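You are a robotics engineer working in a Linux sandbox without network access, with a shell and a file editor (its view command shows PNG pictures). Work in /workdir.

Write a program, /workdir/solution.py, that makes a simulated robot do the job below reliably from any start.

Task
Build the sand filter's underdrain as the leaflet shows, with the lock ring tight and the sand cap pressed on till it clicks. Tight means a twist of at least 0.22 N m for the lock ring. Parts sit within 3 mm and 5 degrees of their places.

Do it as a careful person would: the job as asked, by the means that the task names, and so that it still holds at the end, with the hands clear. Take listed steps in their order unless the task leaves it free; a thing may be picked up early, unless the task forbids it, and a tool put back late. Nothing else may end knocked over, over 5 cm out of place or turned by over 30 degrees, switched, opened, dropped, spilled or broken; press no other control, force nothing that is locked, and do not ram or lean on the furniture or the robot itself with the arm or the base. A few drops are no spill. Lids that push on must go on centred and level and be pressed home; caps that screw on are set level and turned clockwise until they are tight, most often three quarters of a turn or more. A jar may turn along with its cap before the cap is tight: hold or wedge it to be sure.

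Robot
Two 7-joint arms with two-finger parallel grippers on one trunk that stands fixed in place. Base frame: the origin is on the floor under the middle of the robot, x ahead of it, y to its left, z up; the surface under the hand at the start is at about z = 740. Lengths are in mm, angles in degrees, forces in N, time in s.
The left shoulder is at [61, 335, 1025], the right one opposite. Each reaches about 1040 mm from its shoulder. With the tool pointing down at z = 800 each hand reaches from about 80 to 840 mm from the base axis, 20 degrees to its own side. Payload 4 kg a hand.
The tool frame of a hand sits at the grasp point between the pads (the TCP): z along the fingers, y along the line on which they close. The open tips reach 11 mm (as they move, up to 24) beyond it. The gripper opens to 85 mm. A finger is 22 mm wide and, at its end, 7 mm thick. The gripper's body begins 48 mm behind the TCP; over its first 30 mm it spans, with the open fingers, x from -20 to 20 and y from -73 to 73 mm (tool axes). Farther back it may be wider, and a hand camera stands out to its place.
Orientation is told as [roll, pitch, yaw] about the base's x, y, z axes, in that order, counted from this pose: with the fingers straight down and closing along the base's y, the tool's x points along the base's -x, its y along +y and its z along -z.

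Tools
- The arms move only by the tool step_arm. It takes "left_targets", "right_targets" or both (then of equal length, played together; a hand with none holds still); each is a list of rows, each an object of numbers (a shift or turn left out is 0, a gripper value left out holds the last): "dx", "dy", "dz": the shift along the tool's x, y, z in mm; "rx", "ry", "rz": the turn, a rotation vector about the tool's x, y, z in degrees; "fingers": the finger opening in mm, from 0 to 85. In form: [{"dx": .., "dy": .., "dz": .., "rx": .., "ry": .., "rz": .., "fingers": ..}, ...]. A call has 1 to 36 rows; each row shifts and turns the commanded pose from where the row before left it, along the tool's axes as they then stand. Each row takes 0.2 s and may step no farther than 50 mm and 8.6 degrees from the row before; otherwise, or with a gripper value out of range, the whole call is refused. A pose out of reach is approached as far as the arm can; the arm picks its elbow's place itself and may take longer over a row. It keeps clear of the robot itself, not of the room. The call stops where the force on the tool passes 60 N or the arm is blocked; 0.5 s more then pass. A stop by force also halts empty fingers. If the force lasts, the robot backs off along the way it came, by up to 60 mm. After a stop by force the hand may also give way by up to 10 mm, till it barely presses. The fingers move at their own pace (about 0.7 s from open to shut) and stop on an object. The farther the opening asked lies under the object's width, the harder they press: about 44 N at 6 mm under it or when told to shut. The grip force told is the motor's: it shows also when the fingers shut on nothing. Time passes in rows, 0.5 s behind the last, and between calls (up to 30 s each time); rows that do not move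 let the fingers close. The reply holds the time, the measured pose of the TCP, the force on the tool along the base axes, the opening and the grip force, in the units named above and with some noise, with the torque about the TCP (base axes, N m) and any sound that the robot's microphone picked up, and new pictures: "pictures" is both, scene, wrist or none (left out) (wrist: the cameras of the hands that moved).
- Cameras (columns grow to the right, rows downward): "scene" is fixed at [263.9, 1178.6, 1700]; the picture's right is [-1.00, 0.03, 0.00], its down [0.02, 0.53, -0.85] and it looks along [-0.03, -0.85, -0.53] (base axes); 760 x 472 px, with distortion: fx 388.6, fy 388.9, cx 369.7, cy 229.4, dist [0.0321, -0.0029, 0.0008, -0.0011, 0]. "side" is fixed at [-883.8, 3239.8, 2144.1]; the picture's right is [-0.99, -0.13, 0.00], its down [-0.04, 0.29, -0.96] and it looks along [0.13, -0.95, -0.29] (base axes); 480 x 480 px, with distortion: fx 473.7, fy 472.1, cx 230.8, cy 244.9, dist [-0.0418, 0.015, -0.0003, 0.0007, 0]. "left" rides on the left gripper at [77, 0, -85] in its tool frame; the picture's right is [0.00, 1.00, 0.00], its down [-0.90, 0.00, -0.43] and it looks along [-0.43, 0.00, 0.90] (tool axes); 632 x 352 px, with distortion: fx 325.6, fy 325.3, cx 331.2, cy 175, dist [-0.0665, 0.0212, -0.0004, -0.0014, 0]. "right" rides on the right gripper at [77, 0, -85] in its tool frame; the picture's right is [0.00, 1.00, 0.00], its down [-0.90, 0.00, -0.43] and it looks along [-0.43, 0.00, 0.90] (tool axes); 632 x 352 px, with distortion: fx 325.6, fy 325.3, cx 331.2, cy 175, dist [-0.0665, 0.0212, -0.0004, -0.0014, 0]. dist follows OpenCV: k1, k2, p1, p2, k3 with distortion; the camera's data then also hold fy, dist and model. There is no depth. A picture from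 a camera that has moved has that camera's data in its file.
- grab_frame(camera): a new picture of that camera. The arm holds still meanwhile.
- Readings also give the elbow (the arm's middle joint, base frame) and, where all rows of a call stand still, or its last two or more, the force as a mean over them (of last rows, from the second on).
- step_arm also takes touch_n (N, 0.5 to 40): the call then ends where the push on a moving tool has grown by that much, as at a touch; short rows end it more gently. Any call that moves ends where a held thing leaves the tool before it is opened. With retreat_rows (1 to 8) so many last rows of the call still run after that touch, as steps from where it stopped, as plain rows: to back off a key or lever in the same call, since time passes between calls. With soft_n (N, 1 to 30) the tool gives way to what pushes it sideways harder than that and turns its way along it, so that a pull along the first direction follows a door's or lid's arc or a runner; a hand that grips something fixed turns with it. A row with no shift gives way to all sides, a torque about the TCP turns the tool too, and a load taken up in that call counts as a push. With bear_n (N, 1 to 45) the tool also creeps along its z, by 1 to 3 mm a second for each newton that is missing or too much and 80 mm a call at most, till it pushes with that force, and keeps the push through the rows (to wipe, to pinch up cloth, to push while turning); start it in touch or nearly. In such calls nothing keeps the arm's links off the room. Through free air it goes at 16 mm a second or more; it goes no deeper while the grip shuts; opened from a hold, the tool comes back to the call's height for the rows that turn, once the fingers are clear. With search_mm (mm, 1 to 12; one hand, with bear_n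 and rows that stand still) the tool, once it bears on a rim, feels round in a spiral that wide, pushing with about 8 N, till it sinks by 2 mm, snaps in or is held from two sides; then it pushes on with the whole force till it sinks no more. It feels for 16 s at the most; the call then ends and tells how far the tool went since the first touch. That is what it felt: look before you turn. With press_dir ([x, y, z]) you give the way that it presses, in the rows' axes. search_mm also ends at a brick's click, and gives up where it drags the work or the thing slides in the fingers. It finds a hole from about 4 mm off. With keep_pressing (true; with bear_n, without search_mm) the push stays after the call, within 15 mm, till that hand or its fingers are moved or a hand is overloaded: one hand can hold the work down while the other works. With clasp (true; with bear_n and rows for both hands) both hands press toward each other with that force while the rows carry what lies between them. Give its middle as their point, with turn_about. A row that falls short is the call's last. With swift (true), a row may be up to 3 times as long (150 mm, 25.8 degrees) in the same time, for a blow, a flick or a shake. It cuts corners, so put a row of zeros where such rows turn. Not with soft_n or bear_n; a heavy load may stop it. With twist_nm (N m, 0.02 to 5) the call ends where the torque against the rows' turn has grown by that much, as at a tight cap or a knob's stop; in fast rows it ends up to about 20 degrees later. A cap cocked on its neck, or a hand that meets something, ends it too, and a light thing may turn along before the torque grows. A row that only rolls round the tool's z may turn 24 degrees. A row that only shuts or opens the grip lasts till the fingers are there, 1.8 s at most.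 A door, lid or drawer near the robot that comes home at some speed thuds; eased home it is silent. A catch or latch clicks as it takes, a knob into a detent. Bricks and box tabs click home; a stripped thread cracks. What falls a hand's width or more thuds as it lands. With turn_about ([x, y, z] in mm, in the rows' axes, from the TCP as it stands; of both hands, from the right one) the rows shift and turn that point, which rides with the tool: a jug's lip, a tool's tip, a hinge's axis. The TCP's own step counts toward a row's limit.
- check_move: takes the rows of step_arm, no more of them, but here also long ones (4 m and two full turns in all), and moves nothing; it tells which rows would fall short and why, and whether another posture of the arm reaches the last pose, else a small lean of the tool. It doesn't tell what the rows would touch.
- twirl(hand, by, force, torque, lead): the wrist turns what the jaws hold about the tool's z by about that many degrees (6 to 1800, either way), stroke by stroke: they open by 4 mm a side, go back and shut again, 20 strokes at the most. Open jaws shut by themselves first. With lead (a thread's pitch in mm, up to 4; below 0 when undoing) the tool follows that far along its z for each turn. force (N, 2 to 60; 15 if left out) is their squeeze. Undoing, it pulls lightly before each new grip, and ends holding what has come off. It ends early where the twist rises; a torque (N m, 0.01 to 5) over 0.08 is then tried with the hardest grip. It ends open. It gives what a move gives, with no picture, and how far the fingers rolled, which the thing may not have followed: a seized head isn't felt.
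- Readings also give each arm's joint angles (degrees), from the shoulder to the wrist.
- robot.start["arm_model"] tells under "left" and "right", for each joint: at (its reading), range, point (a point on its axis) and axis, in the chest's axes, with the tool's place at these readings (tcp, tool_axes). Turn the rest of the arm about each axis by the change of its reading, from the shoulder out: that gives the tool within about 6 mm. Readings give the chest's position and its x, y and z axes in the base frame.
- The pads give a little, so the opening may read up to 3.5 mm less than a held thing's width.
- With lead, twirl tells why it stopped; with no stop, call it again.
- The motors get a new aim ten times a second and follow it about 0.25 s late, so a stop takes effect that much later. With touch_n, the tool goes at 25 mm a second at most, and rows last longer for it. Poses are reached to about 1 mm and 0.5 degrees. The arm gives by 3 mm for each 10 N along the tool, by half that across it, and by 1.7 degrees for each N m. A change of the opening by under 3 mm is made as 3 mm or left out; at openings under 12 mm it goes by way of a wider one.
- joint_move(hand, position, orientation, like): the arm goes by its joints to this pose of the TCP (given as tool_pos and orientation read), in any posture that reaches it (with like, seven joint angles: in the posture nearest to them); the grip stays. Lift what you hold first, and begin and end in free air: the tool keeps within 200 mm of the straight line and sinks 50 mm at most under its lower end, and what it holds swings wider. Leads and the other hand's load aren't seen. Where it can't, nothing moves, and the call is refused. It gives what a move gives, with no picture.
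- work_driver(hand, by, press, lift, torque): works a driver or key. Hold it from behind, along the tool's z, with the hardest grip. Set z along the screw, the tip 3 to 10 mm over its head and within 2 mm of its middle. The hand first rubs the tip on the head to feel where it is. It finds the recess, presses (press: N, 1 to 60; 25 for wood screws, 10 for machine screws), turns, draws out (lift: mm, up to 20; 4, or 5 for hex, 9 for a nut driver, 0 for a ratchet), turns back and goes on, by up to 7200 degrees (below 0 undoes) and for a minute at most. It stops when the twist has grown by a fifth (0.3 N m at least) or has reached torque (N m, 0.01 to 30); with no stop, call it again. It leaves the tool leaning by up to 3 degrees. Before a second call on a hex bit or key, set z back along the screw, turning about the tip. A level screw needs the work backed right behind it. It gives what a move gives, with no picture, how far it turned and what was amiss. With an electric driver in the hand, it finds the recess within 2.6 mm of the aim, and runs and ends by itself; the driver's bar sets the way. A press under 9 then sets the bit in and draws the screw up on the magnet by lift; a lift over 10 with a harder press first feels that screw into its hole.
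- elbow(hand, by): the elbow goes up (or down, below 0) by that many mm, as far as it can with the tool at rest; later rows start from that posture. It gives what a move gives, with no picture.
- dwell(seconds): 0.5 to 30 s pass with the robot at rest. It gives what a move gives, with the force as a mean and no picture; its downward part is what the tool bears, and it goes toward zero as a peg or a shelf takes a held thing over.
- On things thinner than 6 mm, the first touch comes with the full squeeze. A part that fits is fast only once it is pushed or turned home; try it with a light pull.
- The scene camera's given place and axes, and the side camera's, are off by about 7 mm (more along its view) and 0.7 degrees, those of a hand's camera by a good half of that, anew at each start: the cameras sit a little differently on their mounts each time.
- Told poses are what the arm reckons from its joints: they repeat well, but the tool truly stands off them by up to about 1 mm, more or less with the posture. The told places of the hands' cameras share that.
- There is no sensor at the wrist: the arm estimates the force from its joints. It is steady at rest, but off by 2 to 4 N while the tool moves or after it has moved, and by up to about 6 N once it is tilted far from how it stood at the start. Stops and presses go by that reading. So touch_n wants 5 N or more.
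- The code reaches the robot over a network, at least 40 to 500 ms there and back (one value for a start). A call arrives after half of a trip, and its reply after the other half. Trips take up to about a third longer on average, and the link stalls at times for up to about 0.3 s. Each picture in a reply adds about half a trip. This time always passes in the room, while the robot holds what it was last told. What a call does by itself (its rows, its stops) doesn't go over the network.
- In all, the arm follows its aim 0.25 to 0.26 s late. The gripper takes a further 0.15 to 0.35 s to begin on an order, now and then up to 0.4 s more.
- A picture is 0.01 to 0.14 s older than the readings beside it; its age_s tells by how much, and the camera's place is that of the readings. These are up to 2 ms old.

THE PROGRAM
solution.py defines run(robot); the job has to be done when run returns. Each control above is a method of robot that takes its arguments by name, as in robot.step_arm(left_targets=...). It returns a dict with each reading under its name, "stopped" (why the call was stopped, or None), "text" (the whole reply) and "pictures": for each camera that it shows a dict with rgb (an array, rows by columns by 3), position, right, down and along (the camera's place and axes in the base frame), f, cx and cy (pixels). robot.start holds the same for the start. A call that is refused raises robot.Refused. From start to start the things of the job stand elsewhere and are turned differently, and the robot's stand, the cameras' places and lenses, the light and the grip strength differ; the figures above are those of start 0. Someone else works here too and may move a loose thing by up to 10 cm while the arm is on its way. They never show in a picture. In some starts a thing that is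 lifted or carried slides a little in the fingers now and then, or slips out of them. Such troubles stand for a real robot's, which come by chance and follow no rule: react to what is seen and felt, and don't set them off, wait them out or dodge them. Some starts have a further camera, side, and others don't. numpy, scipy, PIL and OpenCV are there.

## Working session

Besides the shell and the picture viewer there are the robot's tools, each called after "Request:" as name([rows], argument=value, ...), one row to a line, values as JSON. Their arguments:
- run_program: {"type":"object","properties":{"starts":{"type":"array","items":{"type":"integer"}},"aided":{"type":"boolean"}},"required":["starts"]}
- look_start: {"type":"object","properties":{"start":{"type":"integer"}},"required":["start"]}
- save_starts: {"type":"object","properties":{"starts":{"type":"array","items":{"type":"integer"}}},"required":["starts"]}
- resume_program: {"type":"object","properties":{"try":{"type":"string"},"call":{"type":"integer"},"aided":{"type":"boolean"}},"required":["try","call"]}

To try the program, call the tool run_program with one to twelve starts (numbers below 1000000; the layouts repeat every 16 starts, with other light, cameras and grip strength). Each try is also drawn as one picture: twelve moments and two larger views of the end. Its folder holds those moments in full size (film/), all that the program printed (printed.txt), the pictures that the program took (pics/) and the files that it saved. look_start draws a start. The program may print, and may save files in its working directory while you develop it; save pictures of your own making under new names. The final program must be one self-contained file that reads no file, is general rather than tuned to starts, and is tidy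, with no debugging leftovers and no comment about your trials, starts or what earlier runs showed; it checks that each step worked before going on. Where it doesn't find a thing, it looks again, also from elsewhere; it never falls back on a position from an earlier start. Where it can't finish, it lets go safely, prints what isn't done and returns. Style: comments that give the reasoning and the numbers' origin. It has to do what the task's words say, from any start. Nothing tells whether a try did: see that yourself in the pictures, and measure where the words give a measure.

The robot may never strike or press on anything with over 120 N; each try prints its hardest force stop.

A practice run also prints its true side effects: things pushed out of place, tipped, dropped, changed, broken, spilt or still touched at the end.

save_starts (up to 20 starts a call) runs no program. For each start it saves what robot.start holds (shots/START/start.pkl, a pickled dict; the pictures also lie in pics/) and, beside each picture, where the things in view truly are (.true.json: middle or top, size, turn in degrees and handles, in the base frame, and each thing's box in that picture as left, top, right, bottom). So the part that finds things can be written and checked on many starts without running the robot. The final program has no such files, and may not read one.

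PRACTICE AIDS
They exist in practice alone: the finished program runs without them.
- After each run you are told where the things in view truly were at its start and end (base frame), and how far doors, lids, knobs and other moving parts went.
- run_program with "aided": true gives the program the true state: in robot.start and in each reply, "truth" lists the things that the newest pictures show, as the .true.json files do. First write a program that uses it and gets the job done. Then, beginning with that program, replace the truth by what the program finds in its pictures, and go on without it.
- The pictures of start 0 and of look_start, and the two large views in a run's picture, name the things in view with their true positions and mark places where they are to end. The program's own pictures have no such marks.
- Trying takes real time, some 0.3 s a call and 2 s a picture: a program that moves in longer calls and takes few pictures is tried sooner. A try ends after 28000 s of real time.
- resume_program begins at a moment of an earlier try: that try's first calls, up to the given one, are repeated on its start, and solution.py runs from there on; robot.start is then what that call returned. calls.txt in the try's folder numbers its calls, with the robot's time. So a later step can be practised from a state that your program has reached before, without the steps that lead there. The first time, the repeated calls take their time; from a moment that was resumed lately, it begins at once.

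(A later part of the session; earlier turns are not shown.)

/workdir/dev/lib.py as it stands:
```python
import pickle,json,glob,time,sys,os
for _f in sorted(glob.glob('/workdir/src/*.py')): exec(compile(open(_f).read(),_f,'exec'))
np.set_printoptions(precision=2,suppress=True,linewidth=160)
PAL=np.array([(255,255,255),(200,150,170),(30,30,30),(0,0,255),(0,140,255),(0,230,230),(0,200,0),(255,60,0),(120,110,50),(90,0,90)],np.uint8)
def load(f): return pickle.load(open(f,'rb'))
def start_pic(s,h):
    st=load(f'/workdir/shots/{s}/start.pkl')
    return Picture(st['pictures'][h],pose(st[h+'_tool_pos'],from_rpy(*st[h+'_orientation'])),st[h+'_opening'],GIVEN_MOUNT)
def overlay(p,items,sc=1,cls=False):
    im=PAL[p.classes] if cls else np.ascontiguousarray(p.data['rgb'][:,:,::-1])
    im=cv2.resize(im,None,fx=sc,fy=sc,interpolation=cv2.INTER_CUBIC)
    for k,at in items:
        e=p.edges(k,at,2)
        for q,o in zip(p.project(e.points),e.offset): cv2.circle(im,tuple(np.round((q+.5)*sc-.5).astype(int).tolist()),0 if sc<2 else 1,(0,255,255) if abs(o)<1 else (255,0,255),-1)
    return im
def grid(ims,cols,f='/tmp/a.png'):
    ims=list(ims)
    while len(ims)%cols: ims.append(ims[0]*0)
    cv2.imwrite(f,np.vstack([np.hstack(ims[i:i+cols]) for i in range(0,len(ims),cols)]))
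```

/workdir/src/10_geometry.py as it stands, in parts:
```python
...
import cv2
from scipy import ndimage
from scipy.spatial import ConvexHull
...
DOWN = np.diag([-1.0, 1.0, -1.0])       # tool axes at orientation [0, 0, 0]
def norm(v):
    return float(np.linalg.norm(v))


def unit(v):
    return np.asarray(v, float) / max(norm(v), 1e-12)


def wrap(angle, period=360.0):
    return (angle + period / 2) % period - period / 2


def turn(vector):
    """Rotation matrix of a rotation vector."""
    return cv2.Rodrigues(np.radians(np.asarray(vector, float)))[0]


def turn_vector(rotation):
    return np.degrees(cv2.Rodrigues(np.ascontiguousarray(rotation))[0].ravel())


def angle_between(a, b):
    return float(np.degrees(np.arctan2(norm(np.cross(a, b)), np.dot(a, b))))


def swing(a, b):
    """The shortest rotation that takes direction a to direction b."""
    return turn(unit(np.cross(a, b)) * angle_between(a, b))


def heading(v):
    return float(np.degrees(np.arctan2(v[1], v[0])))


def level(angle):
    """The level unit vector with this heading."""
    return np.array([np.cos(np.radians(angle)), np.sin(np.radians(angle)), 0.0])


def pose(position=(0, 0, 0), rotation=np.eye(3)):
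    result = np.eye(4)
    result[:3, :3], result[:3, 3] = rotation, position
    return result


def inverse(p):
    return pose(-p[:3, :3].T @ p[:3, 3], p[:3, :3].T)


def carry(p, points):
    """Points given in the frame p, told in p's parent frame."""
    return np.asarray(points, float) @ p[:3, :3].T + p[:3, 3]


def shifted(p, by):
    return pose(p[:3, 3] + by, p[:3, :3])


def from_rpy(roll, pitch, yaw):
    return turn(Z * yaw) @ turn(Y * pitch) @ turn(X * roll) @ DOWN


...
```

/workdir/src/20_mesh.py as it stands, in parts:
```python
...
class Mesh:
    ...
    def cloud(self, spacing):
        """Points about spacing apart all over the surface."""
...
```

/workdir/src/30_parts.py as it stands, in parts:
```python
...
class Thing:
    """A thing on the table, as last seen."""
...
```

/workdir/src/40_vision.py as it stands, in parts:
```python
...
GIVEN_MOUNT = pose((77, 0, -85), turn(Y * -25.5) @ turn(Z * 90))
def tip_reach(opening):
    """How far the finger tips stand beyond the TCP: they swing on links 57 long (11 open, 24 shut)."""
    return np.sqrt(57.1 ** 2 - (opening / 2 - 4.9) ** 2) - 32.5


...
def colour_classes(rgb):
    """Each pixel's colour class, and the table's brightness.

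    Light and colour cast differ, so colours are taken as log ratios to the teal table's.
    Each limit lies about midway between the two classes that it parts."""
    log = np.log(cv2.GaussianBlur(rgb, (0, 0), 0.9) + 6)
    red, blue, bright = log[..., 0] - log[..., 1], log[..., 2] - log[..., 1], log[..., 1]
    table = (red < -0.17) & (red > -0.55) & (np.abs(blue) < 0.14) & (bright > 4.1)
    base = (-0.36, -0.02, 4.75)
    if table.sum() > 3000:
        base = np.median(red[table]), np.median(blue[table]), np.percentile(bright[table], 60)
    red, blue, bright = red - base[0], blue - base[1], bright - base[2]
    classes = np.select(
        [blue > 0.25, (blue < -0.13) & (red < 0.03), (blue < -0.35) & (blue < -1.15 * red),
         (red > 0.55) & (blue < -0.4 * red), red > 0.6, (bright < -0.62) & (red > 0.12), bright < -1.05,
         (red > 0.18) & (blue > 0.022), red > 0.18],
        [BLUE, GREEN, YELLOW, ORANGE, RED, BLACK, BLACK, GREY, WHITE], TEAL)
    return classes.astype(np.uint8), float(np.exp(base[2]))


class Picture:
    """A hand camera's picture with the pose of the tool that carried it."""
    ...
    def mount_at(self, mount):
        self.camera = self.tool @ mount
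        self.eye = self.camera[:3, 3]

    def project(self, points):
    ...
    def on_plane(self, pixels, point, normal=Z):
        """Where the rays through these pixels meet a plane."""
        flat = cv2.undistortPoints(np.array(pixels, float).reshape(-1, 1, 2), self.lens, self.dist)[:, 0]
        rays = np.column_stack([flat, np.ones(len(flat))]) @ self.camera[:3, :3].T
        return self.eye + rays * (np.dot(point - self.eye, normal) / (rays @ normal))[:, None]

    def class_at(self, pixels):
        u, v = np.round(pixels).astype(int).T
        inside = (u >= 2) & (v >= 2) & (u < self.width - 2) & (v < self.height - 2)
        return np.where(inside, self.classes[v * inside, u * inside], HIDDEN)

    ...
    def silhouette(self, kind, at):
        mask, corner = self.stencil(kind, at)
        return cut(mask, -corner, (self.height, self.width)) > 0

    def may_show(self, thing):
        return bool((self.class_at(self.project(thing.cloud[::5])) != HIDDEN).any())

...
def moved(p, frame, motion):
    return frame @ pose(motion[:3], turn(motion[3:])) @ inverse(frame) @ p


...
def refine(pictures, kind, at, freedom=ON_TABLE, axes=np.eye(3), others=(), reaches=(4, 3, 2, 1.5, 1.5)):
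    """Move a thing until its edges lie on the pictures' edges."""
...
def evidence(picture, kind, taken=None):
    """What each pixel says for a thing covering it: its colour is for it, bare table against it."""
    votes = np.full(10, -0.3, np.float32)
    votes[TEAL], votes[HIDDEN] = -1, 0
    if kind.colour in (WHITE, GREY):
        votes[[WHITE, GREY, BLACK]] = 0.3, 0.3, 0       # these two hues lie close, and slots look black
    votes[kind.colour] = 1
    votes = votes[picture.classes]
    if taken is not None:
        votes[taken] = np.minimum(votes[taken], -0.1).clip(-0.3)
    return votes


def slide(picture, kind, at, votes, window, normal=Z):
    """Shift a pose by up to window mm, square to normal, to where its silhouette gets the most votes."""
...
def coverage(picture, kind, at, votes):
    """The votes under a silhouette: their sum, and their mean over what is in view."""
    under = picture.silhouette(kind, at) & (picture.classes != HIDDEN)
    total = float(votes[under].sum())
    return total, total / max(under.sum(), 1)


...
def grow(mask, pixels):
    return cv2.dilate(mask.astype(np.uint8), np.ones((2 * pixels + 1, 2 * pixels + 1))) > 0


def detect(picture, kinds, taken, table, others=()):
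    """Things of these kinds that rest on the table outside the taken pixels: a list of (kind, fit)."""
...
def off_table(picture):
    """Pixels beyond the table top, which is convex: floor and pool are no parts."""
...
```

View /tmp/a.png

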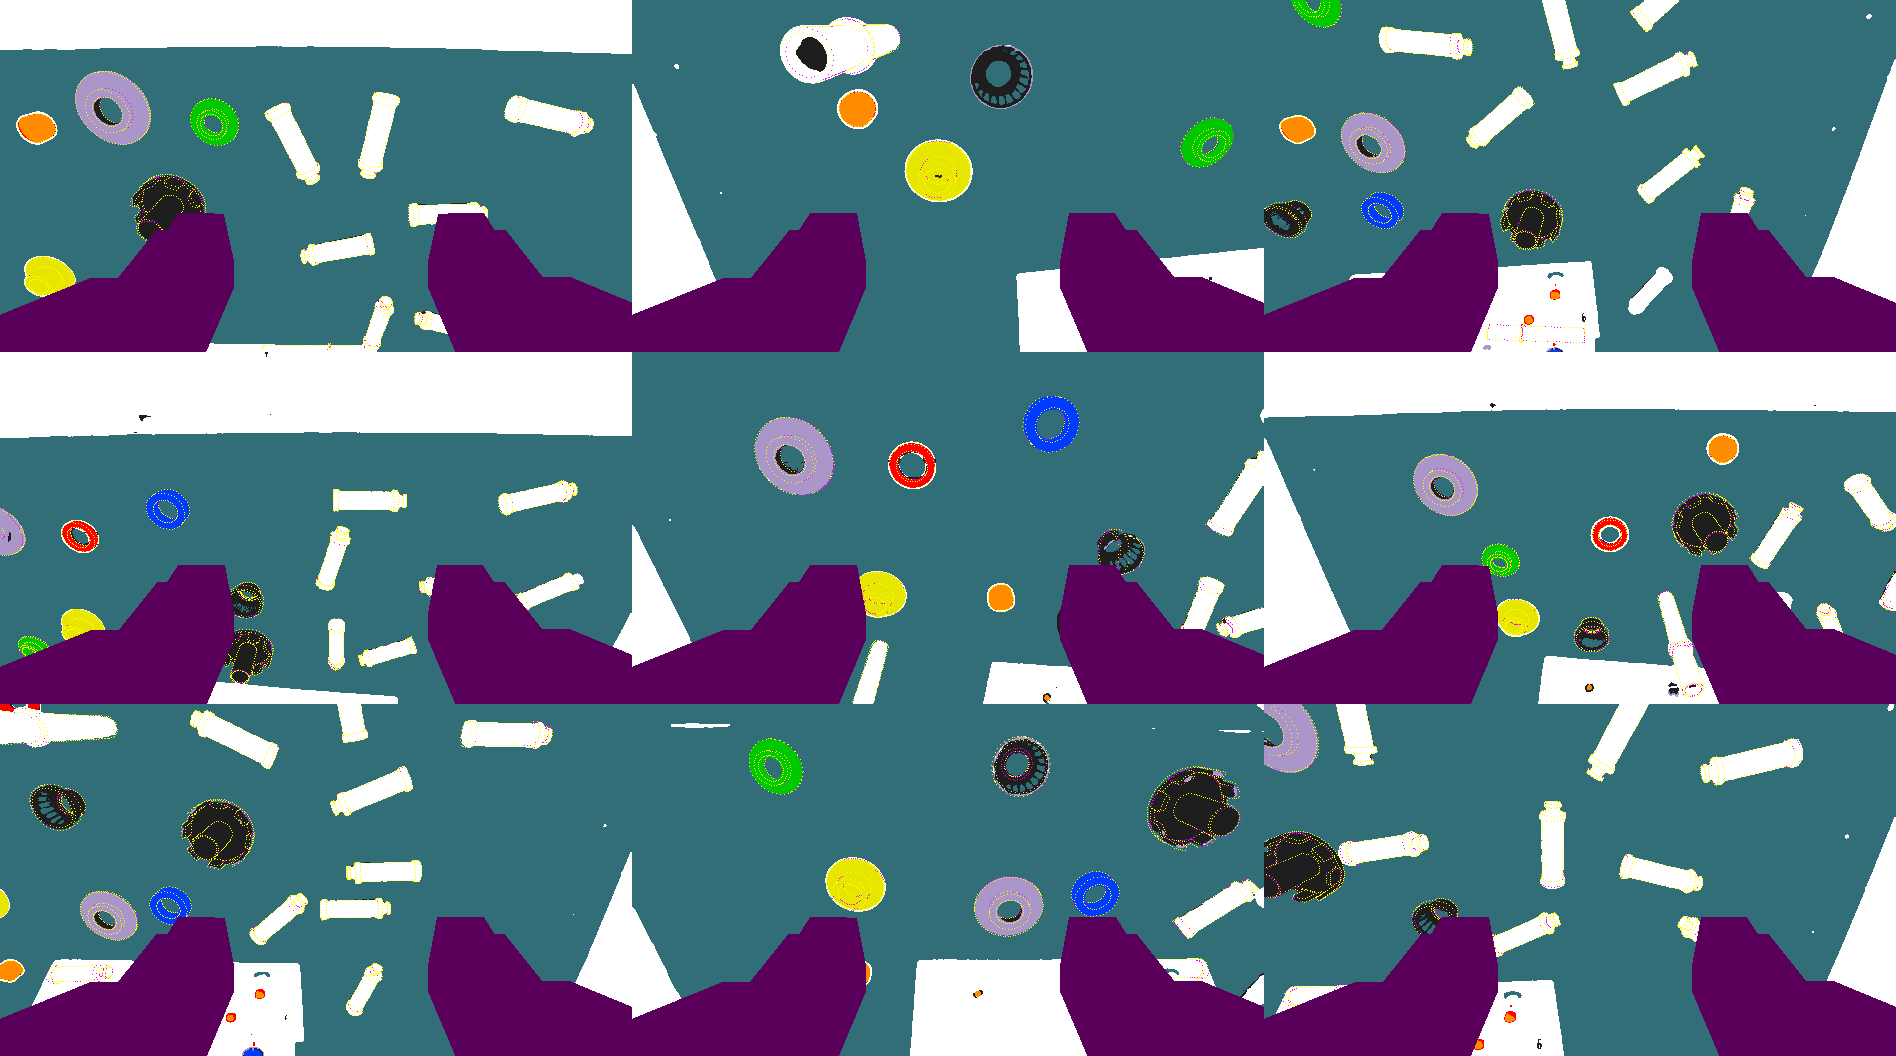

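```bash
cd /workdir; export OMP_NUM_THREADS=1 OPENBLAS_NUM_THREADS=1; python3 - <<'EOF'
s=open('src/40_vision.py').read()
s=s.replace('''    votes = votes[picture.classes]
    if taken''','''    votes = votes[picture.classes]
    if kind is BASKET:                                  # the table shows between its slats
        votes = cv2.morphologyEx(votes, cv2.MORPH_CLOSE, np.ones((11, 11)))
    if taken''')
s=s.replace('''        [blue > 0.25, (blue''','''        [(red < -0.3) & (bright > 0.15), blue > 0.25, (blue''').replace("        [BLUE, GREEN, YELLOW, ORANGE, RED, BLACK, BLACK, GREY, WHITE], TEAL)","        [HIDDEN, BLUE, GREEN, YELLOW, ORANGE, RED, BLACK, BLACK, GREY, WHITE], TEAL)      # the first is pool water")
open('src/40_vision.py','w').write(s)
EOF
sed -i 's/^from scipy import ndimage$/from scipy.optimize import least_squares/' src/10_geometry.py
cat > src/50_arm.py <<'EOF'
# ---------------------------------------------------------------------------
# The arms.
# ---------------------------------------------------------------------------

# From the arm model: upper arm 421 and forearm 314 long, the wrist 310 behind the TCP.
UPPER_ARM, FOREARM, HAND = 421.0, 314.0, 310.0
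# Shoulder-to-wrist distances that keep the elbow about 5 degrees off its stop and 25 off straight.
NEAREST, FARTHEST = 262.0, 718.0


class Setback(Exception):
    """A step didn't work; it may work when tried again."""


def hand_boxes(opening):
    """Boxes (low and high corner, tool frame) round pads, links, body, wrist, camera, plug and wrist housing."""
    tip, y = tip_reach(opening), opening / 2
    links = min(y + 40, 74)
    return np.array([
        [(-11, y, tip - 38), (11, y + 13, tip)], [(-11, -y - 13, tip - 38), (11, -y, tip)],
        [(-20, -links, -95), (20, links, tip - 38)], [(-40, -40, -150), (40, 40, -80)],
        [(-48, -48, -HAND - 50), (48, 48, -150)], [(35, -17, -115), (97, 17, -78)],
        [(-60, -22, -120), (-35, 22, -80)], [(35, -48, -172), (84, 48, -128)]], float)


def box_corners(boxes):
    return np.array([(b[i, 0], b[j, 1], b[k, 2]) for b in boxes for i in (0, 1) for j in (0, 1) for k in (0, 1)])


def gap_to_boxes(boxes, points):
    if not len(points):
        return np.inf
    outside = np.maximum(np.maximum(boxes[:, None, 0] - points, points - boxes[:, None, 1]), 0)
    return float(np.sqrt(np.min(np.sum(outside * outside, 2))))


def tool_axes(yaw, pitch=0.0, roll=0.0):
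    """Tool pointing down, leaning about its closing line (pitch) and its x (roll)."""
    return turn(Z * yaw) @ turn(Y * pitch) @ turn(X * roll) @ DOWN


def lean_and_yaw(rotation):
    """An orientation as a yaw and the turn vector that then leans the tool from straight down."""
    lean = swing(-Z, rotation[:, 2])
    return turn_vector(lean), heading(-(lean.T @ rotation)[:, 0])


def backed(p, distance):
    return shifted(p, -distance * p[:3, 2])


def straight(start, end, step=45.0):
    """Poses along a straight line, within a row's limits."""
    vector = turn_vector(end[:3, :3] @ start[:3, :3].T)
    shift = end[:3, 3] - start[:3, 3]
    n = int(max(norm(shift) / step, norm(vector) / 8.0)) + 1
    return [pose(start[:3, 3] + shift * t, turn(vector * t) @ start[:3, :3]) for t in np.arange(1, n + 1) / n]


class Arm:
    """One arm with its gripper and camera."""

    def __init__(self, robot, side):
        self.robot, self.side = robot, side
        self.sign = 1 if side == "left" else -1
        self.shoulder = np.add(robot.start["chest position"], robot.start["arm_model"][side]["point"][1])
        self.mount = GIVEN_MOUNT
        self.held, self.grip = None, None       # the thing in the fingers, and its pose in the tool frame
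        self.read(robot.start)
        self.aim = self.tool                    # rows count from the commanded pose, not the measured one

    def read(self, reply):
        self.reply = reply
        self.tool = pose(reply[self.side + "_tool_pos"], from_rpy(*reply[self.side + "_orientation"]))
        self.opening = reply[self.side + "_opening"]
        self.force = np.array(reply[self.side + "_force"])
        self.joints = reply[self.side + "_joint angles"]
        self.elbow = np.array(reply[self.side + "_elbow"])
        if self.held is not None:
            self.held.pose = self.tool @ self.grip

    def call(self, control, **arguments):
        """A control that moves this arm in its own way."""
        self.read(getattr(self.robot, control)(hand=self.side, **arguments))
        self.aim = self.tool
        return self.reply

    def follow(self, poses, fingers=None, **options):
        """Move through the poses, one a row. Returns why the arm stopped early, or None."""
        for first in range(0, len(poses), 36):
            chunk, rows = [self.aim] + poses[first:first + 36], []
            for before, after in zip(chunk, chunk[1:]):
                step = inverse(before) @ after
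                rows.append(dict(zip(("dx", "dy", "dz", "rx", "ry", "rz"),
                                     map(float, (*step[:3, 3], *turn_vector(step[:3, :3]))))))
                if fingers is not None:
                    rows[-1]["fingers"] = float(np.clip(fingers, 0, 85))
            self.read(self.robot.step_arm(**{self.side + "_targets": rows}, **options))
            self.aim = chunk[-1]
            if self.reply["stopped"] or "bear_n" in options or not self.is_at(self.aim, 5, 3):
                self.aim = self.tool
            if self.reply["stopped"]:
                return self.reply["stopped"]
        return None

    def is_at(self, p, distance, angle):
        off = inverse(p) @ self.tool
        return norm(off[:3, 3]) < distance and norm(turn_vector(off[:3, :3])) < angle

    def go(self, target, step=45.0, **options):
        return self.follow(straight(self.aim, target, step), **options)

    def set_fingers(self, opening):
        """A row that only works the grip lasts till the fingers are there."""
        return self.follow([self.aim], fingers=opening)

    def look(self):
        data = self.robot.grab_frame(camera=self.side)["pictures"][self.side]
        return Picture(data, self.tool, self.opening, self.mount)

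    def rest(self):
        """One still row, so that the arm has settled for a picture."""
        self.follow([self.aim])

    def wrist(self, p):
        return p[:3, 3] - HAND * p[:3, 2] - self.shoulder

    def forearm(self, p):
        """The forearm's direction at this pose, with the elbow up."""
        wrist = self.wrist(p)
        span, ahead = np.clip(norm(wrist), 120, UPPER_ARM + FOREARM - 1), unit(wrist)
        along = (UPPER_ARM ** 2 - FOREARM ** 2 + span ** 2) / (2 * span)
        elbow = along * ahead + np.sqrt(UPPER_ARM ** 2 - along ** 2) * unit(Z - ahead * ahead[2])
        return unit(wrist - elbow)

    def reaches(self, p, spare=0.0):
        """Within reach, with the wrist bent neither to its stop (117 degrees) nor straight."""
        return (NEAREST + spare <= norm(self.wrist(p)) <= FARTHEST - spare
                and 14 < angle_between(self.forearm(p), p[:3, 2]) < 108)

    def twist(self, p):
        """The last joint's angle at this pose, counted about the tool's z. It ends at 175 either way."""
        bend_axis = np.cross(self.forearm(p), p[:3, 2])
        return heading(-(bend_axis @ p[:3, :3])[[1, 0]])

    def within_reach(self, p):
        """The pose, shifted level toward or away from the shoulder as far as reach demands."""
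        wrist = self.wrist(p)
        out = norm(wrist[:2])
        low, high = (np.sqrt(max(limit ** 2 - wrist[2] ** 2, 0)) for limit in (NEAREST + 5, FARTHEST - 5))
        return shifted(p, (np.clip(out, low, high) - out) * level(heading(wrist)))

    def sweep(self, start, end, other_way=False):
        """Poses from start (where the arm is now) to end, turning the way that the last joint has room for."""
        (lean_a, yaw_a), (lean_b, yaw_b) = lean_and_yaw(start[:3, :3]), lean_and_yaw(end[:3, :3])
        now, then = self.sign * self.joints[6], self.twist(end)
        if abs(then) > 168 and now * then < 0:          # the elbow can lend the last few degrees
            then -= 360 * np.sign(then)
        unwind = now - then + wrap(heading(self.wrist(end)) - heading(self.wrist(start)))
        spin = unwind + wrap(yaw_b - yaw_a - unwind)
        if other_way:
            spin -= 360 * np.sign(spin)
        shift = end[:3, 3] - start[:3, 3]
        n = int(max(norm(shift) / 40, (abs(spin) + norm(lean_b - lean_a)) / 8.2)) + 1
        poses = [pose(start[:3, 3] + t * shift, turn(lean_a + t * (lean_b - lean_a)) @ tool_axes(yaw_a + t * spin))
                 for t in np.arange(1, n + 1) / n]
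        between = [start] + [self.within_reach(p) for p in poses[:-1]] + [end]
        return [q for a, b in zip(between, between[1:]) for q in straight(a, b, 49)]

    def route(self, target, height, other_way=False):
        """Up to a height, across, and down to the target."""
        above = [self.within_reach(shifted(p, Z * (height - p[2, 3]))) if p[2, 3] < height - 1 else p
                 for p in (self.aim, target)]
        up = straight(self.aim, above[0]) if above[0] is not self.aim else []
        down = straight(above[1], target) if above[1] is not target else []
        return up + self.sweep(*above, other_way) + down

    def raise_elbow(self):
        """The arm keeps whatever posture it drifts into, so the elbow is put back up now and then."""
        best = (self.wrist(self.tool) - FOREARM * self.forearm(self.tool) + self.shoulder)[2]
        if self.elbow[2] < best - 45:
            self.call("elbow", by=float(best - self.elbow[2]))


EOF
sed -i 's|norm(vector) / 8.0)) + 1|norm(vector) / 8.4)) + 1|' src/50_arm.py
cat > src/60_world.py <<'EOF'
# ---------------------------------------------------------------------------
# What lies where.
# ---------------------------------------------------------------------------

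class World:
    """The table and the things on it, kept up to date from every picture."""

    def __init__(self):
        self.table = 740.0                      # as the task gives it; measured with the cameras' mounts
        self.border = None                      # outline of the table top, as far as seen
        self.things = []

    def all(self, kind):
        return [t for t in self.things if t.kind is kind]

    def one(self, kind):
        return next(iter(self.all(kind)), None)

    def missing(self):
        return [kind for kind in PARTS + (HOLDER,)
                if sum(not t.doubt for t in self.all(kind)) < (8 if kind is LATERAL else 1)]

    def room_on_table(self, point):
        return cv2.pointPolygonTest(self.border, (float(point[0]), float(point[1])), True)

    def map_table(self, pictures):
        """The table top is the convex hull of all that shows its colour."""
        points = [] if self.border is None else [self.border]
        for picture in pictures:
            teal = cv2.morphologyEx((picture.classes == TEAL).astype(np.uint8), cv2.MORPH_OPEN, np.ones((15, 15)))
            if teal.any():
                corners = cv2.convexHull(cv2.findNonZero(teal))[:, 0]
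                points.append(picture.on_plane(corners, Z * self.table)[:, :2].astype(np.float32))
        if not points:
            raise Setback("the table isn't in view")
        self.border = cv2.convexHull(np.vstack(points))[:, 0]

    def map_leaflet(self, pictures):
        """Search for the board as a white area with bare table before it and to both its sides."""
        best, spans = np.array([800.0, 0.0, 0.0]), ((280, 20), (360, 30), (30, 5))
        for margin in (24, 6):
            ups, sides = np.array([0.1, 0.2, 0.3, 0.45])[:, None] * (139, 0, 263), np.linspace(-185, 185, 12)[:, None] * Y
            inside = np.vstack([sides + margin * unit((139, 0, 263)), ups + Y * (210 - margin), ups - Y * (210 - margin)])
            outside = np.vstack([sides - X * margin, ups + Y * (210 + margin), ups - Y * (210 + margin)])
            grid = np.stack(np.meshgrid(*[np.arange(-s, s + 0.1, d) for s, d in spans]), -1).reshape(-1, 3) + best
            score = np.zeros(len(grid))
            for yaw in np.unique(grid[:, 2]):
                rows = grid[:, 2] == yaw
                origins = np.column_stack([grid[rows, :2], np.full(rows.sum(), self.table)])[:, None]
                for picture in pictures:
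                    a, b = (picture.class_at(picture.project((origins + points @ turn(Z * yaw).T).reshape(-1, 3)))
                            .reshape(rows.sum(), -1) for points in (inside, outside))
                    score[rows] += np.sum(((a == WHITE) & (b == TEAL)) - 1.0 * (a == TEAL), 1)
            best, spans = grid[score.argmax()], ((32, 4), (40, 5), (6, 1))
        self.things = [t for t in self.things if t.kind is not LEAFLET]
        if score.max() > 12:
            self.things.append(Thing(LEAFLET, pose((*best[:2], self.table), turn(Z * best[2]))))

    def others(self, thing):
        return [t for t in self.things if t is not thing and not t.doubt]

    def track(self, picture, thing, window=6.0, taken=None):
        """Refit a resting thing near its last pose. Returns the fit and the mean vote under it."""
        votes, others = evidence(picture, thing.kind, taken), self.others(thing)
        fit = refine([picture], thing.kind, thing.pose, others=others, reaches=(3, 2, 1.5, 1.5))
        if fit.support < 0.85:
            start = slide(picture, thing.kind, thing.pose, votes, window)[1]
            fit = max(fit, refine([picture], thing.kind, start, others=others), key=lambda f: f.support)
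        return fit, coverage(picture, thing.kind, fit.pose, votes)[1]

    def observe(self, picture, skip=()):
        """Bring the map in line with a picture. Returns the things that it bears out."""
        taken, confirmed = off_table(picture), []
        for thing in self.things:
            if thing.doubt or not picture.may_show(thing):
                continue
            if thing.kind is not LEAFLET and not thing.built_in and thing not in skip:
                fit, vote = self.track(picture, thing)
                if fit.support > 0.65 and fit.share > 0.3 and vote > 0.2:
                    confirmed.append(thing)
                    if fit.share > 0.55:
                        thing.pose = fit.pose
                elif fit.share > 0.3 and (vote < -0.2 or fit.share > 0.7 and fit.support < 0.55):
                    thing.doubt = 100.0         # it is gone from there, by 10 cm at most if someone moved it
                    continue
            taken |= grow(picture.silhouette(thing.kind, thing.pose), 8 if thing.kind is LEAFLET else 3)
        unsure = [t for t in self.things if t not in confirmed and not t.built_in and t not in skip]
        kinds = [kind for kind in PARTS + (HOLDER,) if kind in self.missing() or any(t.kind is kind for t in unsure)]
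        for kind, fit in detect(picture, kinds, taken, self.table, self.others(None)):
            found = Thing(kind, fit.pose)
            if fit.support < 0.7 or fit.share < 0.55 or self.room_on_table(found.middle) < 0:
                continue
            # It is a thing that was missed at its place, else a new one, else one that has moved unseen.
            same = sorted((t for t in unsure if t.kind is kind), key=lambda t: (not t.doubt, norm(t.middle - found.middle)))
            near = [t for t in same if norm(t.middle - found.middle) < (25 if not t.doubt else 130)]
            if not near and len(self.all(kind)) < (8 if kind is LATERAL else 1):
                self.things.append(found)
                confirmed.append(found)
            elif same:
                thing = (near + same)[0]
                thing.pose, thing.doubt = fit.pose, 0.0
                unsure.remove(thing)
                confirmed.append(thing)
        return confirmed

    def calibrate(self, arm, pictures):
        """Find the mount, and the table's height, at which the things keep their places in all these pictures."""
        things = [t for t in self.others(None) if t.kind in PARTS and t.kind is not PIPE]
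        motion, errors = np.zeros(6), [np.inf]
        for window in (14, 4):
            sightings = []
            for picture in pictures:
                for i, thing in enumerate(things):
                    if picture.may_show(thing):
                        fit, vote = self.track(picture, thing, window)
                        if fit.support > 0.7 and fit.share > 0.7 and vote > 0.3:
                            sightings.append((picture, i, picture.project(carry(fit.pose, [thing.kind.middle]))[0]))
            if len(sightings) < 12:
                return False
            middles = np.array([t.middle for t in things])

            def misfit(x):
                mount = moved(GIVEN_MOUNT, GIVEN_MOUNT, x[:6])
                places = middles + np.column_stack([x[7:].reshape(-1, 2), np.full(len(things), x[6])])
                for picture in pictures:
                    picture.mount_at(mount)
                pixels = np.concatenate([p.project(places[i:i + 1])[0] - pixel for p, i, pixel in sightings])
                # The task gives the mount's error as about 4 mm and 0.4 degrees; a sighting is good to 0.5 px.
                return np.concatenate([pixels / 0.5, x[:3] / 8, x[3:6] / 0.8, x[6:] / 30])

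            x = least_squares(misfit, np.concatenate([motion, np.zeros(1 + 2 * len(things))]), loss="soft_l1").x
            errors, motion = np.abs(misfit(x)[:2 * len(sightings)]) * 0.5, x[:6]
            for thing, shift in zip(things, x[7:].reshape(-1, 2)):
                thing.pose = shifted(thing.pose, (*shift, 0))
            self.set_table(self.table + x[6])
        arm.mount, arm.table = moved(GIVEN_MOUNT, GIVEN_MOUNT, motion), self.table
        return np.median(errors) < 0.8

    def set_table(self, height):
        for thing in self.things:
            thing.pose = shifted(thing.pose, Z * (height - self.table))
        self.table = height

    def obstacles(self, but=()):
        """Points on all things; one that has gone astray blocks the whole patch where it may be."""
        clouds = [np.zeros((0, 3))]
        for thing in self.things:
            if thing not in but:
                clouds.append(thing.cloud)
                if thing.doubt and thing.kind is PIPE:
                    clouds += [thing.cloud[::20] + r * level(a) for r in (50, 100) for a in range(0, 360, 20)]
        return np.vstack(clouds)


def clearance(arm, p, opening, points, limit=40.0):
    """The least distance from the hand at pose p, and from what it holds, to these points."""
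    boxes = hand_boxes(opening)
    local = carry(inverse(p), points)
    local = local[(np.abs(local[:, :2]).max(1) < 100 + limit) & (local[:, 2] < boxes[0, 1, 2] + limit)]
    gap = gap_to_boxes(boxes, local)
    if arm.held is not None:
        gap = min(gap, thing_clearance(arm.held.kind, p @ arm.grip, points, limit))
    return min(gap, limit)


def thing_clearance(kind, at, points, limit=40.0):
    """The least distance from the cylinder round a thing to these points."""
    local = carry(inverse(at), points) - kind.middle
    out = np.maximum(np.hypot(local[:, 0], local[:, 1]) - kind.radius, 0)
    beyond = np.maximum(np.abs(local[:, 2]) - kind.length / 2, 0)
    return float(np.hypot(out, beyond).min(initial=limit))


EOF
cat > dev/debug.py <<'EOF'
# ---- dev only: logging
import pickle as _pk, time as _tm
np.set_printoptions(precision=2,suppress=True,linewidth=170)
_N=[0]; _JOB=[None]
def log(*a): print('[%.0f]'%max(x.reply['clock'] for x in _JOB[0].arms) if _JOB[0] else '',*[round(float(v),2) if isinstance(v,(float,np.floating)) else v for v in a])
_look=Arm.look
def _look2(self):
    p=_look(self); _N[0]+=1; p.n=_N[0]
    w=_JOB[0].world
    d={k:v for k,v in p.data.items() if k!='rgb'}
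    cv2.imwrite('p%03d.png'%p.n,np.asarray(p.data['rgb'])[:,:,::-1])
    _pk.dump(dict(data=d,tool=p.tool,opening=self.opening,mount=None if self.mount is GIVEN_MOUNT else self.mount,table=w.table,border=w.border,side=self.side,
        things=[(t.kind.name,t.pose,t.built_in,t.doubt,t is self.held) for t in w.things]),open('p%03d.pkl'%p.n,'wb'))
    log('  pic',p.n,self.side,self.tool[:3,3])
    return p
Arm.look=_look2
_follow=Arm.follow
def _follow2(self,poses,fingers=None,**o):
    r=_follow(self,poses,fingers,**o)
    known=('left','right','chest','clock')
    extra=[l for l in self.reply['text'].split('\n') if not l.startswith(known) or 'short' in l]
    if r or extra: log('   follow',self.side,o,self.tool[:3,3],'F',self.force,'open',self.opening,' | '.join(extra)[:330])
    return r
Arm.follow=_follow2
_call=Arm.call
def _call2(self,c,**a):
    r=_call(self,c,**a)
    log('   call',c,a,self.tool[:3,3],self.joints,'F',self.force,' | '.join(l for l in r['text'].split('\n') if not l.startswith(('left','right','chest','clock')))[:500]); return r
Arm.call=_call2
_init=Job.__init__
def _init2(self,robot): _init(self,robot); _JOB[0]=self
Job.__init__=_init2
def dump_world(w):
    for t in w.things: log('    ',t.kind.name,t.middle,'tilt',angle_between(t.axis,Z),'yaw',heading(t.axis if t.kind is LATERAL else t.pose[:3,0]),'doubt',t.doubt)
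def save_state(job,name):
    w=job.world
    _pk.dump(dict(table=w.table,border=w.border,things=[(t.kind.name,{k:v for k,v in t.__dict__.items() if k!='kind'}) for t in w.things],
      arms=[(a.mount,getattr(a,'table',740)) for a in job.arms]),open(name+'.state','wb'))
    log('STATE',name)
def load_state(job,s):
    K={k.name:k for k in PARTS+(HOLDER,LEAFLET)}; w=job.world; w.table,w.border=s['table'],s['border']; w.things=[]
    for n,d in s['things']: t=Thing(K[n],None); t.__dict__.update(d); w.things.append(t)
    for a,(m,t) in zip(job.arms,s['arms']): a.mount,a.table=m,t
EOF
cat > src/70_job.py <<'EOF'
# ---------------------------------------------------------------------------
# The job.
# ---------------------------------------------------------------------------

class Job:
    def __init__(self, robot):
        self.robot = robot
        self.arms = self.left, self.right = Arm(robot, "left"), Arm(robot, "right")
        self.world = World()

    def travel(self, arm, target, fingers=None, but=()):
        """Take the hand to a pose by the lowest way that clears everything."""
        points = self.world.obstacles(but=(arm.held, *but))
        opening = max(arm.opening, fingers or 0)
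        # Things are known to a few mm, so 20 is ample; near its ends a way can't be clearer than they are.
        wanted = min(20, *(clearance(arm, p, opening, points) - 1 for p in (arm.aim, target)))
        for other_way in (False, True):
            best = (-1, None)
            for height in np.arange(min(arm.aim[2, 3], target[2, 3]), max(1130, arm.aim[2, 3] + 1), 25):
                route = arm.route(target, height, other_way)
                halves = [pose((a[:3, 3] + b[:3, 3]) / 2, b[:3, :3]) for a, b in zip([arm.aim] + route, route)]
                gap = min(clearance(arm, p, opening, points) for p in route + halves)
                if gap > best[0]:
                    best = gap, route
                if gap >= wanted:
                    break
            stop = arm.follow(best[1] + [target], fingers)
            if stop:
                raise Setback("%s hand: %s" % (arm.side, stop))
            if arm.is_at(target, 5, 3):
                return
            arm.raise_elbow()
        raise Setback("the %s hand can't get there" % arm.side)

    def park(self, arm):
        """Out of the other arm's way and above the leaflet's height."""
        place = pose((330, arm.sign * 520, self.world.table + 330), arm.aim[:3, :3])
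        if norm(arm.aim[:3, 3] - place[:3, 3]) > 10:
            yaw = lean_and_yaw(arm.aim[:3, :3])[1]
            turned = [pose(place[:3, 3], tool_axes(yaw + d)) for d in (0, 30, -30, 60, -60)]
            self.travel(arm, next(p for p in turned if abs(arm.twist(p)) < 155))
            arm.raise_elbow()

    def overview(self, arm):
        """Pictures of this arm's half of the table, from higher than anything on it."""
        pictures = []
        for x, y, pitch in ((500, 60, -8), (300, 130, 6), (330, 420, 6), (540, 400, -10), (400, 250, -3)):
            place = pose((x, arm.sign * y, self.world.table + 360), tool_axes(0 if y < 200 else arm.sign * 40, pitch))
            self.travel(arm, place, fingers=85)
            pictures.append(arm.look())
        return pictures

    def survey(self):
        pictures = {}
        self.park(self.right)
        for arm in self.arms:
            pictures[arm] = self.overview(arm)
            self.park(arm)
        everything = pictures[self.left] + pictures[self.right]
        self.world.map_table(everything)
        self.world.map_leaflet(everything)
        for picture in everything:
            self.world.observe(picture)
        return pictures

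    def calibrate(self, arm, pictures):
        """Look at a cluster of parts from all round, leaning both ways, and solve for the camera's mount."""
        parts = [t.middle for t in self.world.others(None) if t.kind in PARTS and t.kind is not PIPE]
        points = self.world.obstacles()
        spots = [np.array([x, arm.sign * y, self.world.table]) for x in range(420, 621, 40) for y in range(60, 341, 40)]
        spots.sort(key=lambda s: -sum(np.exp(-(norm(p - s) / 150) ** 2) for p in parts))
        for spot in spots[:12:4]:
            for twist, pitch in ((140, 0), (85, -28), (30, 20), (-30, -25), (-85, 20), (-140, -5)):
                yaw = heading(spot - arm.shoulder) + 180 - twist
                for distance in range(130, 331, 25):
                    view = backed(pose(spot, tool_axes(yaw, pitch)), distance)
                    if arm.reaches(view) and clearance(arm, view, 85, points) >= 35:
                        self.travel(arm, view, fingers=85)
                        pictures.append(arm.look())
                        break
            if self.world.calibrate(arm, pictures):
                return self.park(arm)
        raise Setback("the %s camera's mount couldn't be measured" % arm.side)

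    def prepare(self):
        pictures = self.survey()
        for arm in self.arms:
            self.calibrate(arm, pictures[arm])
        everything = pictures[self.left][:5] + pictures[self.right][:5]
        self.world.border = None
        self.world.map_table(everything)
        self.world.map_leaflet(everything)
        for arm in self.arms:
            for picture in pictures[arm]:
                self.world.observe(picture)


EOF
cat > dev/build.sh <<'EOF'
#!/bin/bash
# build.sh [main file]  -> dev build with logging
cd /workdir; cat src/*.py dev/debug.py ${1:-/dev/null} > solution.py; python3 -c "import solution" && wc -l solution.py
EOF
chmod +x dev/build.sh; cat > dev/m_prep.py <<'EOF'
def run(robot):
    j=Job(robot); t=_tm.process_time(); j.prepare(); dump_world(j.world)
    for a in j.arms:
        d=inverse(GIVEN_MOUNT)@a.mount; log(a.side,d[:3,3],turn_vector(d[:3,:3]),a.table,a.joints,a.twist(a.tool))
    log(j.world.border.round().tolist(),_tm.process_time()-t); save_state(j,'prep')
EOF
dev/build.sh dev/m_prep.py; python3 -c "
exec(open('dev/lib.py').read()); print(GIVEN_MOUNT)
class R: start=load('shots/0/start.pkl')
for s in ('left','right'):
    a=Arm(R,s); print(a.twist(a.tool),a.joints,a.forearm(a.tool))"
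```

```text
1111 solution.py
[[  0.    -0.9   -0.43  77.  ]
 [  1.     0.     0.     0.  ]
 [  0.    -0.43   0.9  -85.  ]
 [  0.     0.     0.     1.  ]]
150.09801699016063 [14.0, 19.3, -22.3, 75.4, 7.2, 86.6, 144.4] [ 0.87 -0.5  -0.06]
-176.2707430384262 [-48.0, 34.4, -87.4, 88.7, 34.4, 89.6, 140.9] [ 0.98  0.06 -0.19]
```

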